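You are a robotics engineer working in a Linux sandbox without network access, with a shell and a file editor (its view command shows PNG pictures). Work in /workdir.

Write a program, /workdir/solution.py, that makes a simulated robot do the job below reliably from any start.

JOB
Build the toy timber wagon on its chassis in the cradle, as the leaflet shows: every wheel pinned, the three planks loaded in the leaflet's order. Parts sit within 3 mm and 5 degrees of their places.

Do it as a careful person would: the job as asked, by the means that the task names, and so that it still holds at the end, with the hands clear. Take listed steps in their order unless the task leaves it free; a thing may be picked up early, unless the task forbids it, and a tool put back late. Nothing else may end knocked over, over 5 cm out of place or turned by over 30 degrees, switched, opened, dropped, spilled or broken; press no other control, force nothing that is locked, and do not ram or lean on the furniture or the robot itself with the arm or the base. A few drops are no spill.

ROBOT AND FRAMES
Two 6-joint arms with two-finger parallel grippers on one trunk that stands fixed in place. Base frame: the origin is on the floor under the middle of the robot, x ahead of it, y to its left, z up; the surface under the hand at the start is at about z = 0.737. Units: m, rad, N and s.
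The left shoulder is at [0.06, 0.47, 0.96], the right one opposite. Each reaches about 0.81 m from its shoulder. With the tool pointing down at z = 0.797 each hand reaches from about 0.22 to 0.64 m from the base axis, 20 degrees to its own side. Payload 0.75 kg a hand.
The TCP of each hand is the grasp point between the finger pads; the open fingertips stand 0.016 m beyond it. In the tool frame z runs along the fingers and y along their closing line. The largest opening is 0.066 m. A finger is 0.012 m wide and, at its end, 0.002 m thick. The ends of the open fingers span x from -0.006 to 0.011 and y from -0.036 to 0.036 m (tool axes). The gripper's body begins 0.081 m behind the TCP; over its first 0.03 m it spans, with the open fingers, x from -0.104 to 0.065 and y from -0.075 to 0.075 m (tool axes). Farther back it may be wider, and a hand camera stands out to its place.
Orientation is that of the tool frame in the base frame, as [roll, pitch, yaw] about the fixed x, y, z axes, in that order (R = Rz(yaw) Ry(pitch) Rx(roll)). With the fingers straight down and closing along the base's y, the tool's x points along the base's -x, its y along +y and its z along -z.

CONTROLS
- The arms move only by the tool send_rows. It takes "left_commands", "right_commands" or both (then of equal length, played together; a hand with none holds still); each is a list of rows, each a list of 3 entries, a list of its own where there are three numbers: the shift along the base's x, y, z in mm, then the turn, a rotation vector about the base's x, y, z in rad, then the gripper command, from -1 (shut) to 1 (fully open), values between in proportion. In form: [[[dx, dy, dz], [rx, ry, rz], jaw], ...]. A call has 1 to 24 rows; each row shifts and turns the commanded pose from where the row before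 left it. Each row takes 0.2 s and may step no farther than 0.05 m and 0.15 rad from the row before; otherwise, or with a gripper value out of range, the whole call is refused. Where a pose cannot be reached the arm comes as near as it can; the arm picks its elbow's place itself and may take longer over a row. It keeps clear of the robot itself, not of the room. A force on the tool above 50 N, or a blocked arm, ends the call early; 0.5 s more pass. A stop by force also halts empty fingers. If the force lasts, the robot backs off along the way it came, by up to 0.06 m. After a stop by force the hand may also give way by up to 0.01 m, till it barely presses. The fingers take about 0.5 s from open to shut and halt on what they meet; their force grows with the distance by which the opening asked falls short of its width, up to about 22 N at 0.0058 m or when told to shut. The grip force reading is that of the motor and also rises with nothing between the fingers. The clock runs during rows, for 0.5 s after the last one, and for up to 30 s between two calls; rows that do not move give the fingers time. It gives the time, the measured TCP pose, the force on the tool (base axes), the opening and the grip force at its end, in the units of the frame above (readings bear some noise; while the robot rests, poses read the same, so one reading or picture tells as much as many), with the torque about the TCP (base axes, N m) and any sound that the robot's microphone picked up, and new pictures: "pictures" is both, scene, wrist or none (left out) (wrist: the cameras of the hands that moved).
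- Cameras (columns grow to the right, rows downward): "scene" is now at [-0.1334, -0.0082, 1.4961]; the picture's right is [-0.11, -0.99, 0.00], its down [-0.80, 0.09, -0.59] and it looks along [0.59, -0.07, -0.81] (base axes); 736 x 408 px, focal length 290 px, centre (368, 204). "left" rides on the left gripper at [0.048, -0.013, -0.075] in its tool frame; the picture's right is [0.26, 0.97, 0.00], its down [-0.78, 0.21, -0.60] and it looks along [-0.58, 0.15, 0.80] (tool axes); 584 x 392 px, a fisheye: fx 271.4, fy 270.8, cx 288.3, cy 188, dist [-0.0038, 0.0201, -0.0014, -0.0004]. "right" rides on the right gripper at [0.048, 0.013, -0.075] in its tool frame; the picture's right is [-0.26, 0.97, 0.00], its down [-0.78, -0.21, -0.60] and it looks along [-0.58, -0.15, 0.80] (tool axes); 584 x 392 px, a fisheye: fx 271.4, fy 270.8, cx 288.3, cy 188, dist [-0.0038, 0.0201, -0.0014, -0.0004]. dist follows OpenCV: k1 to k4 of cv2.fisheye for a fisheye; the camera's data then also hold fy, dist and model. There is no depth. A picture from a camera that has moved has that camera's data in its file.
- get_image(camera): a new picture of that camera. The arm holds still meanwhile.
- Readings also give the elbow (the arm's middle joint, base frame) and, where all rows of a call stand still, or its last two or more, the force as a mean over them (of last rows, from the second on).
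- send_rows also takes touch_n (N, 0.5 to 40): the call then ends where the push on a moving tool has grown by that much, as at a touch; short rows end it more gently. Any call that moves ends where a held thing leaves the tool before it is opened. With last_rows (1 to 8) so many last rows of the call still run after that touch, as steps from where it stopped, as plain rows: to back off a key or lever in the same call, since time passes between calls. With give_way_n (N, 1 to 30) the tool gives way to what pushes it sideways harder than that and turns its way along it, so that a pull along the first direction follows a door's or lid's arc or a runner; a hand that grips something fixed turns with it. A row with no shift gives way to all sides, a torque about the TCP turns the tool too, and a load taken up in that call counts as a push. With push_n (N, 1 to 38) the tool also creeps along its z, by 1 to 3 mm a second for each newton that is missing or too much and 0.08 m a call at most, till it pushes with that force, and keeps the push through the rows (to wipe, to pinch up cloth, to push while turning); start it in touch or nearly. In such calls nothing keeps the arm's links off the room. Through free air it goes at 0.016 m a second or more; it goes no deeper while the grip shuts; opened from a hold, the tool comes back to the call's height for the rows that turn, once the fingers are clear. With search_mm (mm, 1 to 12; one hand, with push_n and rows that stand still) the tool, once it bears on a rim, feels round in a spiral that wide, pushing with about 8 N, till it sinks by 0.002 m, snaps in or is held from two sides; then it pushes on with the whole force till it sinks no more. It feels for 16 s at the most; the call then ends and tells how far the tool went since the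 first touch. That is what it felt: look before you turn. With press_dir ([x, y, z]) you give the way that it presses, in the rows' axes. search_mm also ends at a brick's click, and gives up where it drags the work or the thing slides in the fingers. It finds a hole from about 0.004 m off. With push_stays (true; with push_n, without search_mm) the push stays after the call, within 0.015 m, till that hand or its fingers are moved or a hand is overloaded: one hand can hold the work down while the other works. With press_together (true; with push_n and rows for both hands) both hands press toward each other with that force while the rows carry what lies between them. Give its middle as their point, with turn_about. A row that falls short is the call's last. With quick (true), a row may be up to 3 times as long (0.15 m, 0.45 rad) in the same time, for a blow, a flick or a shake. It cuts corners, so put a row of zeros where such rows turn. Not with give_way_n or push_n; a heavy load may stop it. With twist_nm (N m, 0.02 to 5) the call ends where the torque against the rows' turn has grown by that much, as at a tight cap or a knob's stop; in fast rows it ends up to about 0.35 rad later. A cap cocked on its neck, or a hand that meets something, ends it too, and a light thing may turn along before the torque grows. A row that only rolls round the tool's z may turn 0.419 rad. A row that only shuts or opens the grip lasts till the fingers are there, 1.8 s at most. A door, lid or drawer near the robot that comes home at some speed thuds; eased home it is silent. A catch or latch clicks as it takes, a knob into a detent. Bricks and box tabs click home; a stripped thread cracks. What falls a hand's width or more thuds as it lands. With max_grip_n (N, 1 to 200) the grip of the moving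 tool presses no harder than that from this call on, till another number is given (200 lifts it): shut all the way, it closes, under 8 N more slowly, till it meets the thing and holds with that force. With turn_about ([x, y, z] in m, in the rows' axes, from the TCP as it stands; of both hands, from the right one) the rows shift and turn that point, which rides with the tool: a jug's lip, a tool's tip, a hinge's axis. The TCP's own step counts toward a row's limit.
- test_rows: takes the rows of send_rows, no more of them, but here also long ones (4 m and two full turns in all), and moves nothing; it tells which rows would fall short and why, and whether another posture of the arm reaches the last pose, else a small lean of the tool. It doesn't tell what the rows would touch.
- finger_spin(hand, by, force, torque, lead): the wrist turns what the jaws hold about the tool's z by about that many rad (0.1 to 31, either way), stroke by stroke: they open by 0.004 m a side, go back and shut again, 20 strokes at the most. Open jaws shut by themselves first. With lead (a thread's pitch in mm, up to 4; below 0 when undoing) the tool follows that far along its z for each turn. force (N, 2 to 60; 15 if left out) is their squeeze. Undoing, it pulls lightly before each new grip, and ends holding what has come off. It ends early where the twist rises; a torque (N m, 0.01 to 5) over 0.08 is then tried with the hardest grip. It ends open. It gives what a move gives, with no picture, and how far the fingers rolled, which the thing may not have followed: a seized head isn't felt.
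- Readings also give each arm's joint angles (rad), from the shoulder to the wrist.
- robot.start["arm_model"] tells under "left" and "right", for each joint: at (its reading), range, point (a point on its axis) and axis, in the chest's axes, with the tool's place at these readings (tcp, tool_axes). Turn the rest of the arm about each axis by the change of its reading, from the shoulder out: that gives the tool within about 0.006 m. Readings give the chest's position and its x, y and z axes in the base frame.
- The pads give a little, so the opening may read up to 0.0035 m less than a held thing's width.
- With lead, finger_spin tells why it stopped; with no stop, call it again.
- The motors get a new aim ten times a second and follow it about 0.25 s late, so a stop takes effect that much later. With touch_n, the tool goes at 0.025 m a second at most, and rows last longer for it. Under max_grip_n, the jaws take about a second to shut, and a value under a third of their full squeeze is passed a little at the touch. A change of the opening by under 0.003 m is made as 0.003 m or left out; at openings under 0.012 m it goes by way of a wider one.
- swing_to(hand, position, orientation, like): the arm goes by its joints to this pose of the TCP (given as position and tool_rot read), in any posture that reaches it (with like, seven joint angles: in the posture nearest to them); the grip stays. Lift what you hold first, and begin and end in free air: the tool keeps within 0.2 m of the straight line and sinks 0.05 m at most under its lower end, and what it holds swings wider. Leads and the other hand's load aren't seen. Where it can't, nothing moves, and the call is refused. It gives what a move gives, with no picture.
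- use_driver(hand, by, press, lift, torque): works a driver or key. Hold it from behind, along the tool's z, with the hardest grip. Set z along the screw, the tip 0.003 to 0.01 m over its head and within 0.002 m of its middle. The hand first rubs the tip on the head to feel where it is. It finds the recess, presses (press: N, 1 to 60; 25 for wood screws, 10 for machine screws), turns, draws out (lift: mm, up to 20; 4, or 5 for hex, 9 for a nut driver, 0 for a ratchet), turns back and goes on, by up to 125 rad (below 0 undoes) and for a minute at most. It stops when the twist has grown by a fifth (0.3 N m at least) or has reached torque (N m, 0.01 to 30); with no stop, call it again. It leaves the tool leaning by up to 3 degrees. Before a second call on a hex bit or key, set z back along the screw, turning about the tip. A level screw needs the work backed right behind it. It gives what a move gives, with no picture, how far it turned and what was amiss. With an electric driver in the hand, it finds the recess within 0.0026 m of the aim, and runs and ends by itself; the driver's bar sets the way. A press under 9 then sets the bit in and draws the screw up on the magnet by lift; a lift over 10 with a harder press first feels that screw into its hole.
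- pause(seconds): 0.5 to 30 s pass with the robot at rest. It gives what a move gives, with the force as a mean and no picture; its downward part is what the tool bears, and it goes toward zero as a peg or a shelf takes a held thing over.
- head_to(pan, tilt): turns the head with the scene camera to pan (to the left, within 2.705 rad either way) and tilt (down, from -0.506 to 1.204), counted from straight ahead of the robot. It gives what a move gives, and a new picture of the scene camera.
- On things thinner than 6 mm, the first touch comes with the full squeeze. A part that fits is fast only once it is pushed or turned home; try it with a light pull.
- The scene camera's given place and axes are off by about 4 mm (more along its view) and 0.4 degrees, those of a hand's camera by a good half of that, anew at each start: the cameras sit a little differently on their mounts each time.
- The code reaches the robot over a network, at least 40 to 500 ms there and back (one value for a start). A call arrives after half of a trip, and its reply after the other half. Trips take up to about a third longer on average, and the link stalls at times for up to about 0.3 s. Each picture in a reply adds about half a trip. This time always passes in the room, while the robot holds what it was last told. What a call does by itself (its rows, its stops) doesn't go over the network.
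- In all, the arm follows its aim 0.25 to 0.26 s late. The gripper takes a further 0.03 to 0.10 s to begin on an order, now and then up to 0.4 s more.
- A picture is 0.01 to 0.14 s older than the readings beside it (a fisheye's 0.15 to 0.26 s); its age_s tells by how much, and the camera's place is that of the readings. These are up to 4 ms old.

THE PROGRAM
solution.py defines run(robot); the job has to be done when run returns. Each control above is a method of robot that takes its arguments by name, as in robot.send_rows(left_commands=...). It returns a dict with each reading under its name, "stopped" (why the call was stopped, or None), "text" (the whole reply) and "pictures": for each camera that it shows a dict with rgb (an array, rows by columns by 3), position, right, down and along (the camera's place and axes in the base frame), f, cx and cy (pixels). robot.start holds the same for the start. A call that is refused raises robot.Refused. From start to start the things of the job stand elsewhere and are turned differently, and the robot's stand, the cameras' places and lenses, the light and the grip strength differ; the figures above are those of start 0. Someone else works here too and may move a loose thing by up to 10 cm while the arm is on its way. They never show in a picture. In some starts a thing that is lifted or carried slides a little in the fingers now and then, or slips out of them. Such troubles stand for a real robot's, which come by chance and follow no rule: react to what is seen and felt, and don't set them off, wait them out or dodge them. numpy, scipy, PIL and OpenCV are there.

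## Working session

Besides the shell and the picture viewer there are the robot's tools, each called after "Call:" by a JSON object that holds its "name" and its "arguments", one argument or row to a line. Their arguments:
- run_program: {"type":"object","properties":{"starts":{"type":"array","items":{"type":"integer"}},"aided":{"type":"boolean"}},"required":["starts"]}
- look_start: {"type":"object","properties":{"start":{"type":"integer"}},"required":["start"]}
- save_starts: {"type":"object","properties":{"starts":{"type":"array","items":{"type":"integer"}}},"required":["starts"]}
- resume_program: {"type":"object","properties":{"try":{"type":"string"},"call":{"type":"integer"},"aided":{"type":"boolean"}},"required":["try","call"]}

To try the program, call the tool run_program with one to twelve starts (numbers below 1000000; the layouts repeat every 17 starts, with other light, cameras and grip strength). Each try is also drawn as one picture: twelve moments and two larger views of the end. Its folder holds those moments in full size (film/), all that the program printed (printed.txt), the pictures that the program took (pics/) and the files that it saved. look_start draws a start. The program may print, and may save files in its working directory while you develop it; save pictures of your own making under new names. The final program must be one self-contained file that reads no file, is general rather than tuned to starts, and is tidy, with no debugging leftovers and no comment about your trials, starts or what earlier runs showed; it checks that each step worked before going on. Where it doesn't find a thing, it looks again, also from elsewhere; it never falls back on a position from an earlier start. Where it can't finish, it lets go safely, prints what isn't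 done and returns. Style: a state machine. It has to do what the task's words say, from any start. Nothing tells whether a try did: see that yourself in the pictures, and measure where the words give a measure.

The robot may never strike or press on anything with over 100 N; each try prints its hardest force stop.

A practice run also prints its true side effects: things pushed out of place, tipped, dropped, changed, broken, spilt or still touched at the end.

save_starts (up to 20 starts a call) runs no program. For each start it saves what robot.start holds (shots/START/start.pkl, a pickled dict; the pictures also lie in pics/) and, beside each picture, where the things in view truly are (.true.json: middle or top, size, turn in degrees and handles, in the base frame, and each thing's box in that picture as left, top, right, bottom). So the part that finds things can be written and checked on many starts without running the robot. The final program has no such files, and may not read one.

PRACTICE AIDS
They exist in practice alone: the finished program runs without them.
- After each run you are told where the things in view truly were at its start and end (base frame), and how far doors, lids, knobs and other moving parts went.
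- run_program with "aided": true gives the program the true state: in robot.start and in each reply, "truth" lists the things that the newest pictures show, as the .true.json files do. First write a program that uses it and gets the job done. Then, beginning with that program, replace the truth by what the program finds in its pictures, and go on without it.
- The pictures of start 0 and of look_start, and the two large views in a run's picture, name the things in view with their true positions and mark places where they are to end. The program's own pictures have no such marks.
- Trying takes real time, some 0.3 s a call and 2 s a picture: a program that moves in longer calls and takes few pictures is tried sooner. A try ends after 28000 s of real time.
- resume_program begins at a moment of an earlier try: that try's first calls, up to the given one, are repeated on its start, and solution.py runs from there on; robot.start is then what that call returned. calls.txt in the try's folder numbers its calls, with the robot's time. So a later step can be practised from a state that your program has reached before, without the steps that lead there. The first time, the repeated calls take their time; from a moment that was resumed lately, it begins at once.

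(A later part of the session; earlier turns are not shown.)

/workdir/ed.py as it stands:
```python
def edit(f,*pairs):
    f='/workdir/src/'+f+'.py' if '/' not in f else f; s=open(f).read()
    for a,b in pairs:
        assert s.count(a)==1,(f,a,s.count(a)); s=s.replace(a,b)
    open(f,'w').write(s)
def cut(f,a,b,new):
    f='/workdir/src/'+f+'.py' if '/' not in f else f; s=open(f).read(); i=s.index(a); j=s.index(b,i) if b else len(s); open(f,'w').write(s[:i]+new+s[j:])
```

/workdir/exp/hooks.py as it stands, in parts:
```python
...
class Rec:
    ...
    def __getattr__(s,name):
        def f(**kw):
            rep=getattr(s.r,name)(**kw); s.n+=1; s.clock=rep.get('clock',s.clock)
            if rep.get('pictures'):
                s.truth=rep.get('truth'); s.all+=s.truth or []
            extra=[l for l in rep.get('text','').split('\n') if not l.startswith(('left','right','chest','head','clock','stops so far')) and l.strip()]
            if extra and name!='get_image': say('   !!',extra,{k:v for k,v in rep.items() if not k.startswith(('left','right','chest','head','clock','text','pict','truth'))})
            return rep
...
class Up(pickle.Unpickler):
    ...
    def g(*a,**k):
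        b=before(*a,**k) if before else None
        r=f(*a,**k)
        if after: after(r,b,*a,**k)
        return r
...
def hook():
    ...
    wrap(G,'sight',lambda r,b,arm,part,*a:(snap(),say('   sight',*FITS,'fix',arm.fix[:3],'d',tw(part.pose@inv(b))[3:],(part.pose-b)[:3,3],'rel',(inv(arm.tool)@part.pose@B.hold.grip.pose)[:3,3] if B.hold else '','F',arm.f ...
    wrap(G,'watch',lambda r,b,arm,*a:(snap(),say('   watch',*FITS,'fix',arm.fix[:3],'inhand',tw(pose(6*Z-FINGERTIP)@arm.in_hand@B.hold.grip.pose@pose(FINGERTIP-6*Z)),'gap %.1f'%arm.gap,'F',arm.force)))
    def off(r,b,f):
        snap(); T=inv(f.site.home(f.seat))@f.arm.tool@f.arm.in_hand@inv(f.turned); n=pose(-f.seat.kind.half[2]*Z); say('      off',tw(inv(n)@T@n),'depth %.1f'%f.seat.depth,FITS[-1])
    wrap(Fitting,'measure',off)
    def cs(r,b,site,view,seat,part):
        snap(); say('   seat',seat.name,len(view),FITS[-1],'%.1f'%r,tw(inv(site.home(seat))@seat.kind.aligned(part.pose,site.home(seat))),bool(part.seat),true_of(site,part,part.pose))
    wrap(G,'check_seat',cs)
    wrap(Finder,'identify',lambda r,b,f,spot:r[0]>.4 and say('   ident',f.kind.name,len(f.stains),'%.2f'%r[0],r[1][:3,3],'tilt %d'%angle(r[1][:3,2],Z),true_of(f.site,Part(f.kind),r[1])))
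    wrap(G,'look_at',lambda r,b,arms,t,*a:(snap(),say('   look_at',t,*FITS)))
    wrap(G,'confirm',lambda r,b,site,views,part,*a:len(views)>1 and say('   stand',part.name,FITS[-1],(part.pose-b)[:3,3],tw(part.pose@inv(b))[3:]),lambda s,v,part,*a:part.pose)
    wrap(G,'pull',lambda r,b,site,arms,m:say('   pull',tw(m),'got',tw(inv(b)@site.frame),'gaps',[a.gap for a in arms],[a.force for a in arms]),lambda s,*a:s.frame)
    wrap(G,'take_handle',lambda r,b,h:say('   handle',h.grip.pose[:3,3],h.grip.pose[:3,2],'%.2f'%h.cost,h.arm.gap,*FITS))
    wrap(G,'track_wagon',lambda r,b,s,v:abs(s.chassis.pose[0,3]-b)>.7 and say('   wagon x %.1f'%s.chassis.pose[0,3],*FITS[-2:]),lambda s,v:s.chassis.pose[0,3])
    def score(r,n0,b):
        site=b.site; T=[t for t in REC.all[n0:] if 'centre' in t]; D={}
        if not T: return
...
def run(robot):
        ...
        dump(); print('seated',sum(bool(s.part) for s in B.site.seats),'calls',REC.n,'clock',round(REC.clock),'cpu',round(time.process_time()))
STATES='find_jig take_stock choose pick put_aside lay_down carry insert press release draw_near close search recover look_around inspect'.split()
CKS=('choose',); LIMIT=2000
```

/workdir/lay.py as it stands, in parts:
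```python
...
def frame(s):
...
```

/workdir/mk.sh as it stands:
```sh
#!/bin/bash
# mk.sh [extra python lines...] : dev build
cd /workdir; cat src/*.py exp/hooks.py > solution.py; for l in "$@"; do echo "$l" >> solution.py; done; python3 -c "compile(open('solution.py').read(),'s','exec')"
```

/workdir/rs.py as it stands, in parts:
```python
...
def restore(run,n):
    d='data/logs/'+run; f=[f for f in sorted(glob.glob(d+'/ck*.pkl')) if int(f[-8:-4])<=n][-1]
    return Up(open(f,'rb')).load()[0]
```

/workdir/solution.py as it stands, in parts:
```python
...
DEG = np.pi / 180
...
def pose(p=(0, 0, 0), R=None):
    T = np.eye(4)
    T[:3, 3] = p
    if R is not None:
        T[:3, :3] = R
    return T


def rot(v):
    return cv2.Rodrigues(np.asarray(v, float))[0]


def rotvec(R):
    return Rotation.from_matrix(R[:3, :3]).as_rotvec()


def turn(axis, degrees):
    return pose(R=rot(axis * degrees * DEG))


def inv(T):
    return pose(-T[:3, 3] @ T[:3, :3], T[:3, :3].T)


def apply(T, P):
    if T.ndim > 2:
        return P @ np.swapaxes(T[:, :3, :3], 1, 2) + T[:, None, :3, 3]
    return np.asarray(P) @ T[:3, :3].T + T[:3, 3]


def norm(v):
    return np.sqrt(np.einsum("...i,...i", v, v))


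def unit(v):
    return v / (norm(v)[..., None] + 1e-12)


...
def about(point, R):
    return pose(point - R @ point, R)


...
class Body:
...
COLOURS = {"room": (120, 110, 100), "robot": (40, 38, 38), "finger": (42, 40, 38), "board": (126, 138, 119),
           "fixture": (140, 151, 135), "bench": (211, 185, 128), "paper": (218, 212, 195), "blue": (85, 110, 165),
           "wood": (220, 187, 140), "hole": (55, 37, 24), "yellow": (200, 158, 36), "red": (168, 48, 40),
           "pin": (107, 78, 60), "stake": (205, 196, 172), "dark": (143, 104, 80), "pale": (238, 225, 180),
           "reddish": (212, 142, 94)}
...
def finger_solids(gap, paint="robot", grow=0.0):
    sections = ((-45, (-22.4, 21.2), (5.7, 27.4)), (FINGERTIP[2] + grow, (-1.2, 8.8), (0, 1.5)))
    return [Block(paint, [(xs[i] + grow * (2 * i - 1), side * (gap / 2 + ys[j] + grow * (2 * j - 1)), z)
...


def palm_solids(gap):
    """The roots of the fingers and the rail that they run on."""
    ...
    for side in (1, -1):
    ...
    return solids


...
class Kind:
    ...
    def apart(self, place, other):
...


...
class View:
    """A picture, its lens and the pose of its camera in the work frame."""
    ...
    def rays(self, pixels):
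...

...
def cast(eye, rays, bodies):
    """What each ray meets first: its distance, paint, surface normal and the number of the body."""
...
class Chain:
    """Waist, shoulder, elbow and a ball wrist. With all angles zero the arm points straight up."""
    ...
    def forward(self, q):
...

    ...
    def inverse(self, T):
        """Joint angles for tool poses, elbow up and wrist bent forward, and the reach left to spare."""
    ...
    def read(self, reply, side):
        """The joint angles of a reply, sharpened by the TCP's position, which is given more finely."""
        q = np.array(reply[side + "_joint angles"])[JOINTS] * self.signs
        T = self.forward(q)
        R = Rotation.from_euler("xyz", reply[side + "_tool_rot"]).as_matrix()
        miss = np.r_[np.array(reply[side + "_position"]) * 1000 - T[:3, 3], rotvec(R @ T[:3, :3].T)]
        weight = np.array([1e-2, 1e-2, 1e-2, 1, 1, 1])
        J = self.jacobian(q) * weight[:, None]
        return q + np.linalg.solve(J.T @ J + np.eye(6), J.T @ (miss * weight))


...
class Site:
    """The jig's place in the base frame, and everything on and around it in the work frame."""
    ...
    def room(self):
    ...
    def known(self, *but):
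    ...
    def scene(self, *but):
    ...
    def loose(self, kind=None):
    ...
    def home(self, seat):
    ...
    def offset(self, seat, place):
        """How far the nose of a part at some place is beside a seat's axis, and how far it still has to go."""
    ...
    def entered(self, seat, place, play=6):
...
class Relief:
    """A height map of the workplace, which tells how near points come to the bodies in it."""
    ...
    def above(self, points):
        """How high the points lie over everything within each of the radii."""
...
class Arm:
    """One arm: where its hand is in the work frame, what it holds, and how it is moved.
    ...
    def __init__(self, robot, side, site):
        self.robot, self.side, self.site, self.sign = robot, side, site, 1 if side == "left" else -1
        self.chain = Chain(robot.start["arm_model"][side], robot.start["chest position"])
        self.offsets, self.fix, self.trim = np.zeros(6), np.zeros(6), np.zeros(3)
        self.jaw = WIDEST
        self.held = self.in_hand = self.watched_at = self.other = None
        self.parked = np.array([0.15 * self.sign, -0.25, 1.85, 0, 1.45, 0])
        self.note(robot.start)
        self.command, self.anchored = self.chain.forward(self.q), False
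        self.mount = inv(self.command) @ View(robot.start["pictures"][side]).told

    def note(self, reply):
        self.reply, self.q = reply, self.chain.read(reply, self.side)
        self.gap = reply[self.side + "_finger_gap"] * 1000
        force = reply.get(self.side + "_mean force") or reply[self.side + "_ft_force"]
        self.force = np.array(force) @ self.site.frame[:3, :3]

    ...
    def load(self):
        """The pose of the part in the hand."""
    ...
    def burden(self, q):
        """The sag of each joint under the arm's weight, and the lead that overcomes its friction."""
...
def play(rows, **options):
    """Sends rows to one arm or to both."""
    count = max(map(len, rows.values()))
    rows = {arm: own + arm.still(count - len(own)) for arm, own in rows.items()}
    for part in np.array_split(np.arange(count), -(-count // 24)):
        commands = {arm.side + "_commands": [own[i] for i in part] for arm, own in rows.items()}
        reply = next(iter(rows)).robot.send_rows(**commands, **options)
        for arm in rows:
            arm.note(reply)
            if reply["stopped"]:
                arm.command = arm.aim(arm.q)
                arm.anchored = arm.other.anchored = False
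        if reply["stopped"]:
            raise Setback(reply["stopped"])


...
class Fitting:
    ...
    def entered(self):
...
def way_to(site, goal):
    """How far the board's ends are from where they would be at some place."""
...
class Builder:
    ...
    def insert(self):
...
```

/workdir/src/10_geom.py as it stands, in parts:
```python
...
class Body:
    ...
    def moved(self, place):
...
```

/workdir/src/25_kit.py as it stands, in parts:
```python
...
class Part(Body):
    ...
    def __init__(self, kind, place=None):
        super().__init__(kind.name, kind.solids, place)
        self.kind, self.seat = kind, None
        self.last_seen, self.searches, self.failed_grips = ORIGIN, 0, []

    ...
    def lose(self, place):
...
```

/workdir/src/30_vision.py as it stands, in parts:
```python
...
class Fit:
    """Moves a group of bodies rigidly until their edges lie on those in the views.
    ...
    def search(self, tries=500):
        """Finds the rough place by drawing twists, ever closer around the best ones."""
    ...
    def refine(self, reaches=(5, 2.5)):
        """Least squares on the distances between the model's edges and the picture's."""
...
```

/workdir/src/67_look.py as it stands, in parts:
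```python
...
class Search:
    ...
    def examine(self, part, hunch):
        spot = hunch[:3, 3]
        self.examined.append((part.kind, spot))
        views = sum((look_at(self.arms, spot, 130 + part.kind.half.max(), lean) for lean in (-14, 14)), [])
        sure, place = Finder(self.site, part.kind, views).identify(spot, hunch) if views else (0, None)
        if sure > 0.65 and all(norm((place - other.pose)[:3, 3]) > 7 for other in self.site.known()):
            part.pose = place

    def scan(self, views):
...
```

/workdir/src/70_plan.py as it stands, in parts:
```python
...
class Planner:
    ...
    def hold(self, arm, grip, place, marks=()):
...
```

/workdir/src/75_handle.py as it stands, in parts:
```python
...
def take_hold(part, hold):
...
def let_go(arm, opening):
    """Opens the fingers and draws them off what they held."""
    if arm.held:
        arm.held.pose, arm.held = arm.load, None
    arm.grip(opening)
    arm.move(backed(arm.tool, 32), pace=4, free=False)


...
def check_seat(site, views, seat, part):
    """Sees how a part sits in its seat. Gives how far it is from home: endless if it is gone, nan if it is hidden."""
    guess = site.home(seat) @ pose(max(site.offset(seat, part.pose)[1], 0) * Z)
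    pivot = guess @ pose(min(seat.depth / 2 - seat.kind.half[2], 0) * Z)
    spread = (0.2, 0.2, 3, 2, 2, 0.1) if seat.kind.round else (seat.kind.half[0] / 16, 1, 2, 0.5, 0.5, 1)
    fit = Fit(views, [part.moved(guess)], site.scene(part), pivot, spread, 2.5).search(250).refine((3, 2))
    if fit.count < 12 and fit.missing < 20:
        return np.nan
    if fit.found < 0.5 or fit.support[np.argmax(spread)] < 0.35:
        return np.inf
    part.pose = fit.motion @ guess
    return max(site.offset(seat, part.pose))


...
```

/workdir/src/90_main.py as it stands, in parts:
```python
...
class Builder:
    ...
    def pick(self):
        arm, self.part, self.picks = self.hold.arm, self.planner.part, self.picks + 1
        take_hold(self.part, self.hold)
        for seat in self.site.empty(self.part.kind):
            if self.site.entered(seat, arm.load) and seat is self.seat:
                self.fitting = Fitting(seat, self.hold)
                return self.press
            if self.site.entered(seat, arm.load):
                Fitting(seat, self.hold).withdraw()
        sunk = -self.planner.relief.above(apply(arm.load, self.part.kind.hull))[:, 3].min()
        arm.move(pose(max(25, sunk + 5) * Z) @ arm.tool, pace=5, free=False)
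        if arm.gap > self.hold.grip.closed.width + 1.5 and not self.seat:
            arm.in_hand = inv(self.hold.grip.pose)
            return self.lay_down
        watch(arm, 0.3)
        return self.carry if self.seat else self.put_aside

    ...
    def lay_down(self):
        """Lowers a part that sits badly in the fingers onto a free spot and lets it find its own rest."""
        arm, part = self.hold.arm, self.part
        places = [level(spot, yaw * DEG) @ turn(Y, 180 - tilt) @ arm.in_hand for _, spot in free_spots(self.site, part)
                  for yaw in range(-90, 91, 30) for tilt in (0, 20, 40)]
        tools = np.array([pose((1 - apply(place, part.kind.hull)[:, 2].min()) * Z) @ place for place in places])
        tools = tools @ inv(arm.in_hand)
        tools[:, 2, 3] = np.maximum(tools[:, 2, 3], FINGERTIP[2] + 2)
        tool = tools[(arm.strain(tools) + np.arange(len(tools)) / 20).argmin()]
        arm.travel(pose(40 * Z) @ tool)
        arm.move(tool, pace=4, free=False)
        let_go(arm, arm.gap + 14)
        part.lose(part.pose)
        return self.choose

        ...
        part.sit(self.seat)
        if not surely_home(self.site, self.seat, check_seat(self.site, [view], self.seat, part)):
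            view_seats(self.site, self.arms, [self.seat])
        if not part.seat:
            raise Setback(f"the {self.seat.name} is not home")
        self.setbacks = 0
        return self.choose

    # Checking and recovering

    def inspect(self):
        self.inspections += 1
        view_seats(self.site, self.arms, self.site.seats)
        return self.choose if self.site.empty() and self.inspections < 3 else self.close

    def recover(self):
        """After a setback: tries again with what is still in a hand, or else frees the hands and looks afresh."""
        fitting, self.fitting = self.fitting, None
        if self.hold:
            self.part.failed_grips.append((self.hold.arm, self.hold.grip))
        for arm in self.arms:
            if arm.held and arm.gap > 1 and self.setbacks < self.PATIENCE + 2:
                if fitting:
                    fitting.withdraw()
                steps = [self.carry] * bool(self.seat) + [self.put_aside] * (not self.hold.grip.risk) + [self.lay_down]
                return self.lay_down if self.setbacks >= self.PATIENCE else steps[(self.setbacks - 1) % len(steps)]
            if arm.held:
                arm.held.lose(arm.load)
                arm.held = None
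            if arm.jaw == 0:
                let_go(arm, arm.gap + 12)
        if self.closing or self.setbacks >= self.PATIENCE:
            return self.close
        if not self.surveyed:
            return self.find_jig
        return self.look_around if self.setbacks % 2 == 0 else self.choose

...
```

```bash
cd /workdir && sed -i 's/lambda r,b,f,spot:r\[0\]>.4/lambda r,b,f,spot,*a:r[0]>.4/' exp/hooks.py && rm -rf runs/016_* && ls shots | head -3 && cat > fake.py <<'EOF'
# fake.py layout seed [pdrop] [pmove] : runs solution.py on a crude offline stand-in (logic test only); output in /tmp/fake/L_S
import sys,os,pickle,glob,time
os.environ['OMP_NUM_THREADS']=os.environ['OPENBLAS_NUM_THREADS']='1'
src=open(os.environ.get('SOL','/workdir/solution.py')).read(); ARGS=sys.argv[1:]
exec(compile(src,'solution.py','exec')); cv2.setNumThreads(1)
class U(pickle.Unpickler):
    def persistent_load(s,i): return None if i=='REC' else globals()[i]
def truth_of(layout):
    for d in sorted(glob.glob('/workdir/data/logs/01[4-9]*')+glob.glob('/workdir/data/logs/02*'))[::-1]:
        if int(d.split('start')[1])%17==layout:
            for f in sorted(glob.glob(d+'/ck*.pkl'))[:1]:
                s=U(open(f,'rb')).load()[0].site
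                if all(p.pose is not None for p in s.parts): return s
class Fake:
    class Refused(Exception): pass
    def __init__(s,layout,seed,pdrop=0,pmove=0):
        s.rng=np.random.default_rng(int(seed)); s.pdrop,s.pmove=pdrop,pmove; s.S=pickle.load(open('/workdir/shots/0/start.pkl','rb')); t=truth_of(int(layout))
        s.w=Site(t.frame,t.scale)
        for p,o in zip(s.w.parts,t.parts):
            if p.pose is None: s.fall(p,o.pose)
        s.ch={h:Chain(s.S['arm_model'][h],s.S['chest position']) for h in('left','right')}; s.q={h:c.read(s.S,h) for h,c in s.ch.items()}
        s.cmd={h:s.ch[h].forward(s.q[h]) for h in s.ch}; s.mount={h:inv(s.cmd[h])@View(s.S['pictures'][h]).told for h in s.ch}
        s.gap=dict.fromkeys(s.ch,66.); s.held=dict.fromkeys(s.ch); s.clock=0; s.start=s.S; s.A={h:Arm(s,h,s.w) for h in s.ch}
    def tool(s,h): return inv(s.w.frame)@s.ch[h].forward(s.q[h])
    def fall(s,p,T,wild=False):
        k=p.kind; p.pose=None
        for seat in s.w.seats:
            if seat.kind is k and s.w.entered(seat,T,3): p.pose=s.w.home(seat)@pose(Z*max(s.w.offset(seat,T)[1],0)*('wheel' in k.name)); return
        for b in k.berths:
            if k.apart(T,b)<8: p.pose=b; return
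        ground,allr=Relief([s.w.jig]+s.w.room(),2,(0,)),Relief(s.w.scene(),2,(0,))
        for i in range(300):
            C=[r@t for r in k.rests[:None if not wild else 1+3*(k.name=='bolster')] for t in k.turns]; r=C[s.rng.integers(len(C))] if wild else max(C,key=lambda r:r[2,:3]@T[2,:3])
            P=pose(T[:3,3]*(1,1,0)+np.r_[s.rng.normal(0,i*1.0+1e-3,2),0])@turn(Z,s.rng.uniform(0,360) if wild else rotvec(T@inv(r))[2]/DEG)@r; H=apply(P,k.hull); g=H[:,2]-allr.above(H)[:,0]
            if np.ptp(g)<.5 and -13<g.max()<1: p.pose=pose(g.max()*Z)@P; return
        print('FAKE: part gone',k.name)
    def step(s,h,jaw):
        q=s.ch[h].inverse(s.cmd[h])[0]; sag,fr=s.A[h].burden(s.q[h]); q=q-sag; s.q[h]=np.clip(s.q[h],q-fr,q+fr); T=s.tool(h); H=s.held[h]
        if H and H[0] is not s.w.jig: H[0].pose=T@H[1]
        if H and jaw>s.gap[h]+.5:
            s.held[h]=None
            if H[0] is not s.w.jig: s.fall(H[0],H[0].pose)
        elif H: return
        if jaw<s.gap[h]-.01:
            for b in s.w.known(s.w.chassis)[::-1]:
                d=[min(cast(apply(T,(x,k*s.gap[h]/2,z)),-k*T[None,:3,1],[b])[0][0] for x in(-1,3.8,8.6) for z in(15.5,12,8)) for k in(1,-1)] if b is s.w.jig or norm(b.pose[:3,3]-T[:3,3])<90 else [np.inf]
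                if s.gap[h]-sum(d)>jaw:
                    s.gap[h]-=sum(d)+1; s.held[h]=(b,pose((d[0]-d[1])/2*Y)@inv(T)@b.pose); return
        s.gap[h]=jaw
    def reply(s,**k):
        r=dict(clock=s.clock,stopped=None,text='',pictures={})
        for h,c in s.ch.items():
            T=c.forward(s.q[h]); r.update({h+'_joint angles':np.insert(s.q[h]*c.signs,2,0).tolist(),h+'_position':(T[:3,3]/1000).tolist(),h+'_tool_rot':Rotation.from_matrix(T[:3,:3]).as_euler('xyz').tolist(),h+'_finger_gap':s.gap[h]/1000,h+'_ft_force':[0,0,0]})
        return dict(r,**k)
    def send_rows(s,**k):
        R={h:k[h+'_commands'] for h in s.ch if h+'_commands' in k}; n=len(next(iter(R.values()))); assert 1<=n<=24; s.clock+=.2*n+.8
        for i in range(n):
            both=all(H and H[0] is s.w.jig for H in s.held.values()); a=np.array([s.tool(h)[:3,3] for h in s.ch])
            for h in R:
                d,r,j=R[h][i]; assert norm(np.array(d,float))<=50 and norm(np.array(r,float))<=.15 and abs(j)<=1
                s.cmd[h]=pose(s.cmd[h][:3,3]+d,rot(r)@s.cmd[h][:3,:3]); s.step(h,(j+1)*33)
            if both:
                b=np.array([s.tool(h)[:3,3] for h in s.ch]); M=pose((b-a).mean(0)*(1,1,0))@about(a.mean(0),rot(np.cross(unit(a[1]-a[0]),unit(b[1]-b[0]))[2]*Z)); s.w.frame=s.w.frame@M
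                for p in s.w.loose():
                    if apply(p.pose,p.kind.hull)[:,2].min()<-5: p.pose=inv(M)@p.pose
        for h,H in s.held.items():
            if H and H[0] is not s.w.jig and n>5 and s.rng.random()<s.pdrop:
                s.fall(H[0],H[0].pose,True); s.held[h]=None; s.gap[h]=0; return s.reply(stopped='dropped',text='FAKE drop %s %s'%(H[0].name,H[0].pose is not None and H[0].pose[:3,2:].T.round(1).tolist()))
        if s.rng.random()<s.pmove:
            L=[p for p in s.w.loose() if abs(p.pose[1,3])>90 and all(not H or H[0] is not p for H in s.held.values())]
            if L: p=L[s.rng.integers(len(L))]; s.fall(p,pose(np.r_[s.rng.uniform(-60,60,2),0])@p.pose,True); return s.reply(text='FAKE move %s %s'%(p.name,p.pose is not None and p.pose[:3,2:].T.round(1).tolist()))
        return s.reply()
    def swing_to(s,hand,position,orientation,like):
        s.cmd[hand]=pose(np.array(position)*1000,Rotation.from_euler('xyz',orientation).as_matrix()); s.step(hand,s.gap[hand]); s.step(hand,s.gap[hand]); return s.reply()
    def head_to(s,**k): return s.get_image('scene')
    def get_image(s,camera):
        p=dict(s.S['pictures'][camera]); v=View(p); B=s.w.scene(); s.clock+=.5
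        if camera!='scene':
            T=s.ch[camera].forward(s.q[camera])@s.mount[camera]; p.update(position=T[:3,3]/1000,right=T[:3,0],down=T[:3,1],along=T[:3,2]); v.told=T
            B=B+[Body('h',finger_solids(s.gap[camera])+palm_solids(s.gap[camera]),s.tool(camera))]
        v.pose=inv(s.w.frame)@v.told; px=np.moveaxis(np.indices(v.rgb.shape[:2])[::-1],0,-1).reshape(-1,2)*1.
        out=[cast(v.pose[:3,3],v.rays(c),B)[1:3] for c in np.array_split(px,8)]; paint,n=map(np.concatenate,zip(*out))
        im=(np.float32(list(COLOURS.values()))[paint]*np.exp(.55*(np.maximum(n[:,2:],0)-1)+.08*n[:,1:2])).reshape(v.rgb.shape)
        p['rgb']=np.uint8(np.clip(cv2.GaussianBlur(im,(0,0),.7)+s.rng.normal(0,2,im.shape),0,255)); return s.reply(pictures={camera:p})
d='/tmp/fake/'+'_'.join(ARGS[:2]); os.makedirs(d,exist_ok=True); os.chdir(d); F=Fake(*map(float,ARGS)); t0=time.time(); run(F)
print(ARGS,'FAKE seated',sum(any(p.kind is s.kind and p.pose is not None and s.kind.apart(p.pose,F.w.home(s))<3 for p in F.w.parts) for s in F.w.seats),'board',way_to(F.w,F.w.first_frame).round(),'%.0fs'%(time.time()-t0))
EOF
./mk.sh "LIMIT=2300"; (timeout 560 python3 fake.py 7 1 2>&1 | tail -8 & timeout 560 python3 fake.py 5 2 0.05 0.005 2>&1 | tail -8; wait); tail -n 3 /tmp/fake/*/dev.txt | cut -c1-200
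```

```text
0
1
10
Traceback (most recent call last):
  File "/workdir/fake.py", line 85, in <module>
    d='/tmp/fake/'+'_'.join(ARGS[:2]); os.makedirs(d,exist_ok=True); os.chdir(d); F=Fake(*map(float,ARGS)); t0=time.time(); run(F)
                                                                                    ~~~~^^^^^^^^^^^^^^^^^^
  File "/workdir/fake.py", line 18, in __init__
    s.w=Site(t.frame,t.scale)
             ^^^^^^^
AttributeError: 'NoneType' object has no attribute 'frame'
Setback: the right hand got no hold of the jig
Setback: the right hand got no hold of the jig
Setback: the right hand got no hold of the jig
Setback: the right hand got no hold of the jig
Setback: the right hand got no hold of the jig
Not done: front right wheel, front left wheel, rear right wheel, rear left wheel, rear right linchpin, front right linchpin, rear left linchpin, front left linchpin, rear bolster, front bolster, rear left stake, rear right stake, front left stake, front right stake, dark plank, pale plank, reddish plank
seated 0 calls 303 clock 760 cpu 84
['7', '1'] FAKE seated 0 board 0.0 83stail: cannot open '/tmp/fake/*/dev.txt' for reading: No such file or directory
```

```bash
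cd /workdir && rm -f dev.txt && cat > e.py <<'EOF'
from ed import *
edit('/workdir/fake.py',("exec(compile","d='/tmp/fake/'+'_'.join(ARGS[:2]); os.makedirs(d,exist_ok=True); os.chdir(d)\nexec(compile"),("d='/tmp/fake/'+'_'.join(ARGS[:2]); os.makedirs(d,exist_ok=True); os.chdir(d); F=","F="),
("if all(p.pose is not None for p in s.parts): return s","return s"),("s.fall(p,o.pose)","s.fall(p,o.pose if o.pose is not None else pose((0,-120,0)),o.pose is None)"),("s.w.known(s.w.chassis)[::-1]","s.w.known(s.w.chassis)"))
EOF
python3 e.py; (timeout 570 python3 fake.py 7 1 2>&1 | tail -8 & timeout 570 python3 fake.py 5 2 0.05 0.005 2>&1 | tail -8; wait); tail -n 3 /tmp/fake/*/dev.txt | cut -c1-200
```

```text
The wagon is built.
seated 17 calls 560 clock 1208 cpu 168
['7', '1'] FAKE seated 17 board 5.0 176s
Setback: dropped
Setback: dropped
Setback: dropped
Setback: dropped
Setback: the fingers did not close on the linchpin
Not done: front left linchpin, rear bolster, front bolster, rear left stake, rear right stake, front left stake, front right stake, dark plank, pale plank, reddish plank
seated 7 calls 697 clock 1609 cpu 271
['5', '2', '0.05', '0.005'] FAKE seated 7 board 7.0 280s
==> /tmp/fake/5_2/dev.txt <==
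693          mv 8 miss [ 0.1 -0.1  0. ] trim [0. 0. 0.] F [0. 0. 0.]
696          mv 25 miss [ 0.   0.2 -0. ] trim [-0. -0.  0.] F [0. 0. 0.]
697          mv 21 miss [ 0. -0. -0.] trim [0. 0. 0.] F [0. 0. 0.]

==> /tmp/fake/7_1/dev.txt <==
556          mv 8 miss [ 0.1 -0.   0. ] trim [0.  0.1 0. ] F [0. 0. 0.]
559          mv 26 miss [0.1 0.2 0. ] trim [ 0.  -0.1 -0. ] F [0. 0. 0.]
560          mv 19 miss [-0.   0.1  0.1] trim [0. 0. 0.] F [0. 0. 0.]
```

```bash
cd /workdir && cat > ev.sh <<'EOF'
#!/bin/bash
# ev.sh dir [from to]: compact events
d=$1; [ -d $d ] || d=/workdir/runs/$1; [ -d $d ] || d=/tmp/fake/$1
awk -v a=${2:-0} -v b=${3:-99999} '$1>=a && $1<=b' $d/dev.txt | grep -E 'SETBACK|!!|-> |== (search|lay_down|look_around|inspect|close|draw_near)|Error' | sed -E 's/toolz.*//; s/cpu .*//; s/\{.*//; s/\.[0-9]*//g; s/  */ /g; s/\[ /[/g; s/ \]/]/g; s/## SETBACK/##/; s/ risk 0//; s/ open.*//; s/linchpin/pin/g; s/ cost / c/; s/ grip / g/; s/ right/ R/g; s/ left/ L/g' | cut -c1-${W:-110}
EOF
chmod +x ev.sh; ./ev.sh 5_2
```

```text
51 !! ['FAKE move bolster [[0, 0, -1], [25, 114, 9]]'] 
64 == draw_near clock 157 
74 !! ['FAKE move stake [[-0, 0, 0], [-136, -356, 4]]'] 
100 == search clock 241 
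107 pin [-0 -119 5] -> None R c0 g42
121 !! ['FAKE drop pin [[1, -0, 0], [-129, -134, 5]]'] 
121 ## dropped
123 == search clock 296 
130 small wheel [-96 -198 29] -> front R wheel R c0 g0
136 !! ['FAKE move stake [[1, 0, 0], [-29, -233, 4]]'] 
151 small wheel [-96 198 29] -> front L wheel L c0 g0
174 large wheel [0 -198 36] -> rear R wheel R c0 g0
192 !! ['FAKE drop large wheel [[0, -1, 0], [94, -54, 38]]'] 
192 ## dropped
194 == search clock 444 
207 large wheel [-0 198 36] -> rear L wheel L c0 g0
227 pin [-129 -134 5] -> rear R pin R c0 g4
239 !! ['FAKE drop pin [[0, 1, 0], [-70, -97, 5]]'] 
239 ## dropped
241 == search clock 548 
248 pin [66 -168 5] -> rear R pin R c2 g5
266 !! ['FAKE drop pin [[0, 0, 1], [94, -75, 53]]'] 
266 ## dropped
268 == look_around clock 599 
294 == search clock 657 
305 == search clock 685 
351 == search clock 792 
399 == search clock 910 
454 == search clock 1051 
509 pin [-107 -379 5] -> rear R pin R c3 g4
517 ## the fingers did not close on the pin
519 pin [-107 -379 5] -> rear R pin R c3 g5
539 pin [-71 -97 5] -> None R c1 g44
556 pin [-114 -117 5] -> front R pin R c0 g3
577 pin [-145 -376 5] -> None R c2 g41
597 pin [-114 -117 5] -> rear L pin L c1 g4
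621 == search clock 1409 
673 == close clock 1547 
```

```bash
cd /workdir && cat > e.py <<'EOF'
from ed import *
cut('75_handle','    guess = site.home(seat) @ pose(max(','    if fit.count < 12','''    def fit_at(height):
        guess = site.home(seat) @ pose(height * Z)
        pivot = guess @ pose(min(seat.depth / 2 - seat.kind.half[2], 0) * Z)
        return Fit(views, [part.moved(guess)], site.scene(part), pivot, spread, 2.5).search(250).refine((3, 2))

    spread = (0.2, 0.2, 3, 2, 2, 0.1) if seat.kind.round else (seat.kind.half[0] / 16, 1, 2, 0.5, 0.5, 1)
    highest = np.clip(site.offset(seat, part.pose)[1], 0, seat.depth)
    fit = max(map(fit_at, np.arange(0, highest + 2, 5)), key=lambda trial: trial.count - trial.missing)
''')
edit('75_handle',('part.pose = fit.motion @ guess','part.pose = fit.motion @ fit.bodies[0].pose'))
edit('90_main',('''        arm, part = self.hold.arm, self.part
        let_go(arm, self.fitting.opening)
        view =''','''        let_go(self.hold.arm, self.fitting.opening)
        return self.check

    # Checking and recovering

    def check(self):
        """Sees whether the part that has just left the hand sits in its seat."""
        arm, part = self.hold.arm, self.part
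        view ='''),('''    # Checking and recovering

    def inspect''','''    def inspect'''),('''            if arm.held:
                arm.held.lose(arm.load)
''','''            if arm.held and self.seat and norm((arm.load - self.seat.place)[:3, 3]) < self.seat.depth + 40:
                let_go(arm, arm.gap + 8)
                return self.check
            if arm.held:
                arm.held.lose(arm.load)
'''))
EOF
python3 e.py; ./mk.sh "LIMIT=4000"; (timeout 570 python3 fake.py 3 3 0.03 0.01 2>&1 | tail -3 & timeout 570 python3 fake.py 5 2 0.05 0.005 2>&1 | tail -3; wait); ./ev.sh 5_2 265; echo; ./ev.sh 3_3
```

```text
The wagon is built.
seated 17 calls 911 clock 1986 cpu 308
['5', '2', '0.05', '0.005'] FAKE seated 17 board 7.0 324s
The wagon is built.
seated 17 calls 1092 clock 2421 cpu 409
['3', '3', '0.03', '0.01'] FAKE seated 16 board 5.0 426s
265 pin [-44 -99 5] -> front R pin R c1 g3
287 pin [-145 -376 5] -> None R c1 g41
307 pin [-113 -118 5] -> rear L pin L c1 g4
332 pin [-107 -379 5] -> None R c2 g42
342 ## the fingers did not close on the pin
344 pin [-107 -379 5] -> None R c2 g41
364 pin [-113 -118 5] -> front L pin L c1 g4
388 bolster [-142 -255 9] -> rear bolster R c3 g23
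411 bolster [25 114 9] -> None L c4 g70
432 bolster [-113 114 38] -> front bolster L c1 g13
454 stake [19 -328 39] -> rear L stake R c1 g3
466 !! ['FAKE drop stake [[-0, 0, -0], [60, -144, 4]]'] 
466 ## dropped
468 == search clock 1013 
475 stake [60 -145 5] -> rear L stake R c1 g5
493 ## the stake does not show in the fingers
504 stake [-114 -118 4] -> rear L stake L c0 g9
522 !! ['FAKE move stake [[-0, -0, -0], [33, -354, 4]]'] 
529 stake [-24 -328 39] -> rear R stake R c0 g7
534 ## the stake is not where it was
534 == search clock 1142 
548 stake [-67 -328 39] -> rear R stake R c0 g7
551 ## the stake is not where it was
551 == look_around clock 1177 
565 == search clock 1218 
612 == search clock 1333 
620 == search clock 1353 
670 == search clock 1470 
694 stake [-29 -233 4] -> rear R stake R c2 g10
700 !! ['FAKE move dark plank [[0, 0, 1], [-71, 518, -5]]'] 
714 stake [33 -353 4] -> front L stake R c3 g3
722 !! ['FAKE drop stake [[0, 0, -0], [37, -354, 4]]'] 
722 ## dropped
724 == search clock 1579 
732 stake [37 -354 4] -> front L stake R c1 g10
753 stake [-130 -346 5] -> None R c2 g55
761 !! ['FAKE move dark plank [[-0, 0, -1], [-30, 534, -5]]'] 
772 stake [-114 -118 4] -> front R stake L c0 g9
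797 dark plank [-48 280 13] -> dark plank L c0 g9
801 ## the dark plank is not where it was
801 == search clock 1729 
807 dark plank [-30 534 -6] -> dark plank L c0 g7
827 pale plank [-48 356 13] -> pale plank L c0 g13
849 reddish plank [103 261 13] -> reddish plank L c0 g13
873 == inspect clock 1877 
886 == close clock 1921 

59 == draw_near clock 137 
91 small wheel [-100 -205 30] -> front R wheel R c0 g0
104 !! ['FAKE move bolster [[-0, -0, 0], [-132, 162, 11]]'] 
111 small wheel [-100 205 30] -> front L wheel L c0 g0
133 large wheel [-0 -205 37] -> rear R wheel R c0 g0
155 large wheel [-0 205 37] -> rear L wheel L c0 g0
177 pin [-51 -169 5] -> rear R pin R c0 g4
200 pin [87 -304 5] -> front R pin R c2 g4
222 pin [44 -381 5] -> None R c1 g44
242 pin [-114 -118 5] -> rear L pin L c0 g4
266 pin [45 -229 5] -> None R c3 g41 risk 2
277 == lay_down clock 614 
279 !! ['FAKE move stake [[-1, -0, 0], [-49, -301, 5]]'] 
281 == search clock 627 
288 pin [-114 -114 5] -> None R c1 g42
305 pin [-113 -118 5] -> front L pin L c1 g4
329 bolster [-163 208 9] -> rear bolster L c1 g21
333 ## the bolster is not where it was
333 == search clock 734 
339 bolster [-167 -237 10] -> rear bolster R c2 g23
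361 bolster [-132 162 11] -> None L c5 g57
382 bolster [-114 -116 40] -> front bolster R c1 g19
396 !! ['FAKE drop bolster [[1, -0, 0], [6, 58, 40]]'] 
396 ## dropped
398 == search clock 879 
403 !! ['FAKE move stake [[-1, 0, -0], [-14, -375, 5]]'] 
420 bolster [6 58 40] -> None L c4 g84
439 bolster [-113 114 39] -> front bolster L c0 g12
460 stake [20 -340 41] -> rear L stake R c1 g3
470 !! ['FAKE drop stake [[-0, 0, -0], [35, -321, 5]]'] 
470 ## dropped
472 == search clock 1034 
479 stake [-25 -340 40] -> rear L stake R c1 g3
483 ## the stake is not where it was
483 == look_around clock 1057 
501 == search clock 1102 
512 == search clock 1127 
556 == search clock 1218 
581 stake [-115 -340 40] -> rear L stake R c1 g3
602 stake [-14 -375 4] -> rear R stake R c3 g6
612 !! ['FAKE drop stake [[1, 0, 0], [38, -176, 5]]'] 
612 ## dropped
614 == search clock 1335 
657 == search clock 1432 
669 stake [38 -177 5] -> rear R stake R c2 g10
675 !! ['FAKE move pale plank [[0, 0, 1], [14, 471, -6]]'] 
691 stake [35 -321 5] -> None R c4 g12 risk 3
698 ## the fingers did not close on the stake
700 stake [35 -321 4] -> None R c4 g15 risk 3
707 ## the fingers did not close on the stake
709 == look_around clock 1532 
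727 == search clock 1580 
763 == search clock 1658 
804 stake [35 -321 4] -> None R c4 g55 risk 3
812 !! ['FAKE move dark plank [[0, 0, 1], [-67, 322, 6]]'] 
812 == lay_down clock 1762 
818 == search clock 1781 
820 !! ['FAKE move reddish plank [[-0, 0, -1], [27, 152, 6]]'] 
828 !! ['FAKE move reddish plank [[0, -0, -1], [-9, 138, 6]]'] 
858 !! ['FAKE move dark plank [[0, 0, 1], [-52, 315, 6]]'] 
879 == search clock 1936 
887 stake [-127 -100 5] -> front L stake L c0 g9
911 stake [-49 -301 4] -> None R c7 g13 risk 4
922 == lay_down clock 2029 
928 == search clock 2048 
945 stake [-116 -115 5] -> front R stake R c1 g10
959 !! ['FAKE drop stake [[0, 0, 1], [-38, -28, 103]]'] 
959 ## dropped
962 dark plank [-50 290 14] -> dark plank L c1 g13
969 ## the dark plank is not where it was
969 == search clock 2140 
975 dark plank [-52 315 6] -> dark plank L c1 g9
995 pale plank [27 152 6] -> pale plank L c1 g13
1025 reddish plank [107 270 14] -> reddish plank L c0 g15
1028 ## the reddish plank is not where it was
1028 == search clock 2264 
1034 reddish plank [-23 159 5] -> reddish plank L c1 g16
1054 == inspect clock 2313 
1067 == close clock 2354 
```

```bash
cd /workdir && grep -E '^(105[5-9]|106[0-9]) +seat' /tmp/fake/3_3/dev.txt | sed 's/  */ /g' | awk '{print}' | cut -c1-80 | grep -E 'wheel' ; grep -E '^(46[0-9]|48[0-3]) +sight' /tmp/fake/3_3/dev.txt | cut -c1-100;  grep -E '^(4[89][0-9]|5[0-7][0-9]) +ident' /tmp/fake/3_3/dev.txt | cut -c1-100; grep -h -A12 'stake \[.*-> ' runs/015_start{25,7,26,10,3,21,31}/dev.txt | grep sight | awk '{for(i=1;i<=NF;i++) if($i=="fix") printf "%s ", $(i-1)}'
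```

```text
1059 seat front right wheel 1 1.00/159 0.0 [ 0. -0. -0. 0. 0. -0.] True 
1059 seat rear right wheel 1 0.99/147 0.0 [-0. -0. -0.1 0.1 -0.1 -0. ] True 
1063 seat front left wheel 1 1.00/162 0.1 [-0. 0. 0. -0. 0. -0.] True 
1063 seat rear left wheel 1 0.99/149 0.0 [-0. -0. -0. 0.1 0.1 -0. ] True 
465    sight 0.57/75 0.99/65 fix [-0.  -0.1 -0.1] d [ 0.1 -0.1 -0. ] [0.1 0.2 0.2] rel [32.7  0.3 32
467    sight 0.67/102 1.00/79 fix [-0.1 -0.1 -0.1] d [0. 0. 0.] [-0.   0.1  0. ] rel [20.  -0.  19.9
504    ident stake 1 0.41 [ -49.4 -301.7    5. ] tilt 90 
508    ident stake 1 0.48 [ -14.  -376.1    4.9] tilt 90 
512    ident stake 2 0.71 [ -14.1 -375.6    4.2] tilt 89 
514    ident stake 1 0.43 [ -50.5 -303.    11.5] tilt 99 
516    ident stake 1 0.52 [ -29.  -299.8   32. ] tilt 165 
520    ident stake 2 0.59 [ -49.4 -301.6    5.1] tilt 90 
524    ident stake 1 0.44 [ -48.8 -313.6   31.8] tilt 148 
528    ident stake 1 0.54 [ -50.2 -299.3    5. ] tilt 89 
532    ident stake 2 0.63 [ -48.6 -301.     3.4] tilt 90 
538    ident stake 1 0.61 [ -45.8 -300.7    5. ] tilt 90 
559    ident stake 1 0.41 [ -49.5 -300.5    4.9] tilt 90 
565    ident stake 1 0.63 [ -28.4 -303.8   31.2] tilt 19 
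569    ident stake 2 0.61 [ -49.5 -301.7    5.2] tilt 90 
575    ident stake 1 0.52 [ -75.1 -293.1   22.2] tilt 59 
0.98/66 0.85/55 0.93/51 0.90/50 0.92/49 0.88/51 0.90/44 0.87/51 0.99/63 0.83/55 0.97/56 0.80/53 0.93/69 0.94/79 0.98/51 0.96/55 0.96/63 0.96/56 0.95/53 0.96/72 0.93/62 0.83/63 0.95/72 0.96/85 0.88/58 0.79/60 1.00/53 0.93/55 1.00/47 0.96/56 0.98/68 0.97/66 0.99/49 0.99/54 0.94/59 0.93/54 1.00/55 1.00/76 0.92/59 0.86/66 0.96/48 0.98/53 0.95/60 0.83/50 0.97/49 0.98/59 0.96/58 0.92/66 0.55/45 0.60/37 1.00/68 0.95/57 1.00/53 0.95/62 0.98/60 0.97/60 0.95/56 0.91/51 0.94/54 0.89/50 0.95/51 0.99/74 
```

```bash
cd /workdir && grep -E '^(99[0-9]|10[0-9][0-9]) +seat' /tmp/fake/3_3/dev.txt | sed 's/  */ /g' | cut -d'[' -f1 | grep -vE 'wheel' | paste - - - 
```

```text
995 seat dark plank 1 1.00/120 0.1 	1015 seat pale plank 1 0.61/79 5.3 	1020 seat pale plank 1 0.46/74 inf 
1025 seat pale plank 2 0.55/188 0.0 	1054 seat reddish plank 1 1.00/135 0.4 	1059 seat rear right linchpin 1 0.96/48 0.2 
1059 seat front right linchpin 1 1.00/47 0.5 	1059 seat rear bolster 1 0.99/38 0.0 	1059 seat front bolster 1 1.00/63 0.0 
1059 seat rear left stake 1 0.84/11 nan 	1059 seat rear right stake 1 0.96/50 0.1 	1059 seat front left stake 1 0.00/0 nan 
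1059 seat front right stake 1 1.00/27 0.0 	1059 seat dark plank 1 0.97/127 0.1 	1059 seat pale plank 1 0.91/124 0.8 
1059 seat reddish plank 1 0.92/155 0.2 	1063 seat rear left linchpin 1 0.94/48 0.0 	1063 seat front left linchpin 1 1.00/48 0.3 
1063 seat rear left stake 2 0.94/65 0.1 	1063 seat front left stake 2 0.00/0 nan 	1067 seat front left stake 3 0.93/20 0.0 
```

```bash
cd /workdir && cat runs/015_*/dev.txt | grep -E '^[0-9]+ +seat ' | sed -E 's/.* (wheel|linchpin|bolster|stake|plank) ([0-9]+) ([0-9.]+)\/([0-9]+).*/\1 \3 \4/' | awk '$3>=12{print $1,$2}' | sort | awk '{a[$1]=a[$1]" "$2; n[$1]++} END{for(k in a) print k,n[k],substr(a[k],1,70)}'
```

```text
wheel 94  0.05 0.09 0.35 0.37 0.39 0.40 0.75 0.76 0.76 0.76 0.79 0.81 0.82 0.83
plank 55  0.54 0.56 0.66 0.68 0.74 0.74 0.77 0.77 0.78 0.80 0.83 0.84 0.85 0.87
stake 70  0.09 0.09 0.10 0.11 0.11 0.13 0.14 0.15 0.16 0.19 0.47 0.63 0.64 0.65
linchpin 89  0.08 0.12 0.16 0.22 0.48 0.53 0.60 0.61 0.66 0.70 0.72 0.72 0.75 0.75
bolster 35  0.80 0.82 0.83 0.83 0.83 0.87 0.88 0.89 0.89 0.89 0.90 0.90 0.91 0.92
```

```bash
cd /workdir && cat > e.py <<'EOF'
from ed import *
edit('67_look',('''        if sure > 0.65 and all(norm((place - other.pose)[:3, 3]) > 7 for other in self.site.known()):
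            part.pose = place
''','''        enough = 0.65 - 0.05 * max(part.searches - 1, 0)
        if sure > enough and all(norm((place - other.pose)[:3, 3]) > 7 for other in self.site.known()):
            part.pose = place
'''))
edit('/workdir/exp/hooks.py',('press release','press release check'))
EOF
python3 e.py; ./mk.sh "LIMIT=2300"; (timeout 570 python3 fake.py 13 4 0.02 0.003 2>&1 | tail -3 & timeout 570 python3 fake.py 1 5 0.02 0.003 2>&1 | tail -3; wait)
```

```text
The wagon is built.
seated 17 calls 627 clock 1348 cpu 187
['1', '5', '0.02', '0.003'] FAKE seated 17 board 6.0 197s
Setback: the stake does not show in the fingers
seated 13 calls 1014 clock 2342 cpu 332
['13', '4', '0.02', '0.003'] FAKE seated 13 board 102.0 339s
```

```bash
cd /workdir && ./ev.sh 13_4 300 | tail -42; grep -B3 'does not show' /tmp/fake/13_4/dev.txt | grep -v mv | head -8 | cut -c1-150
```

```text
634 stake [-5 -183 4] -> None R c5 g54 risk 4
641 == lay_down clock 1387 
645 == search clock 1398 
662 stake [-4 -183 4] -> None R c5 g54 risk 4
669 == lay_down clock 1458 
673 == search clock 1468 
690 stake [-5 -183 4] -> None R c5 g54 risk 4
697 == lay_down clock 1528 
701 == search clock 1538 
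718 stake [-5 -183 4] -> None R c5 g54 risk 4
725 == lay_down clock 1599 
729 == search clock 1609 
746 stake [-4 -183 4] -> None R c5 g54 risk 4
754 == lay_down clock 1669 
759 == search clock 1681 
772 stake [-5 -183 4] -> None R c5 g54 risk 4
779 == lay_down clock 1734 
783 == search clock 1744 
800 stake [-5 -183 4] -> None R c5 g54 risk 4
807 == lay_down clock 1805 
811 == search clock 1815 
826 stake [-5 -183 4] -> None R c5 g54 risk 4
833 == lay_down clock 1872 
837 == search clock 1883 
854 stake [-5 -183 4] -> None R c5 g54 risk 4
861 == lay_down clock 1943 
865 == search clock 1953 
880 stake [-5 -183 4] -> None R c5 g54 risk 4
887 == lay_down clock 2011 
891 == search clock 2021 
908 stake [-5 -183 4] -> None R c5 g54 risk 4
915 == lay_down clock 2081 
919 == search clock 2091 
936 stake [-5 -183 4] -> None R c5 g54 risk 4
943 == lay_down clock 2152 
947 == search clock 2162 
962 stake [-5 -183 4] -> None R c5 g54 risk 4
969 == lay_down clock 2220 
973 == search clock 2230 
988 stake [-5 -183 4] -> None R c5 g54 risk 4
995 == lay_down clock 2287 
999 == search clock 2297 
564    sight 1.00/685 1.00/50 fix [-0.  -0.  -0.1] d [-0. -0. -0.] [-0.   0.1  0. ] rel [-0.3  0.  12.7] F [0. 0. 0.] 
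568 ## SETBACK the stake does not show in the fingers
--
597    sight 1.00/469 0.91/53 fix [-0.   0.  -0.1] d [-0. -0. -0.] [-0.1 -0.1  0. ] rel [ 0.3 -0.1 12.6] F [0. 0. 0.] 
601 ## SETBACK the stake does not show in the fingers
--
618    sight 0.99/767 1.00/53 fix [ 0. -0. -0.] d [-0.  -0.  -0.2] [-0.  -0.1  0.1] rel [ 2.4  0.  10.9] F [0. 0. 0.] 
622 ## SETBACK the stake does not show in the fingers
```

```bash
cd /workdir && cat > e.py <<'EOF'
from ed import *
edit('90_main',('''        if self.hold:
            self.part.failed_grips.append((self.hold.arm, self.hold.grip))
''',''),('''        take_hold(self.part, self.hold)
''','''        self.part.tried_grips.append((arm, self.hold.grip))
        take_hold(self.part, self.hold)
'''))
edit('25_kit',('failed_grips','tried_grips')); edit('70_plan',('failed_grips','tried_grips'))
edit('/workdir/fake.py',("-k*T[None,:3,1],[b])","-k*T[None,:3,1],[Body('',b.solids[b is s.w.jig:],b.pose)])"))
EOF
python3 e.py; ./mk.sh "LIMIT=2300"; (timeout 570 python3 fake.py 13 4 0.02 0.003 2>&1 | tail -3 & timeout 570 python3 fake.py 11 6 0.02 0.003 2>&1 | tail -3; wait)
```

```text
The wagon is built.
seated 17 calls 589 clock 1246 cpu 183
['11', '6', '0.02', '0.003'] FAKE seated 17 board 5.0 190s
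The wagon is built.
seated 17 calls 629 clock 1355 cpu 187
['13', '4', '0.02', '0.003'] FAKE seated 17 board 4.0 196s
```

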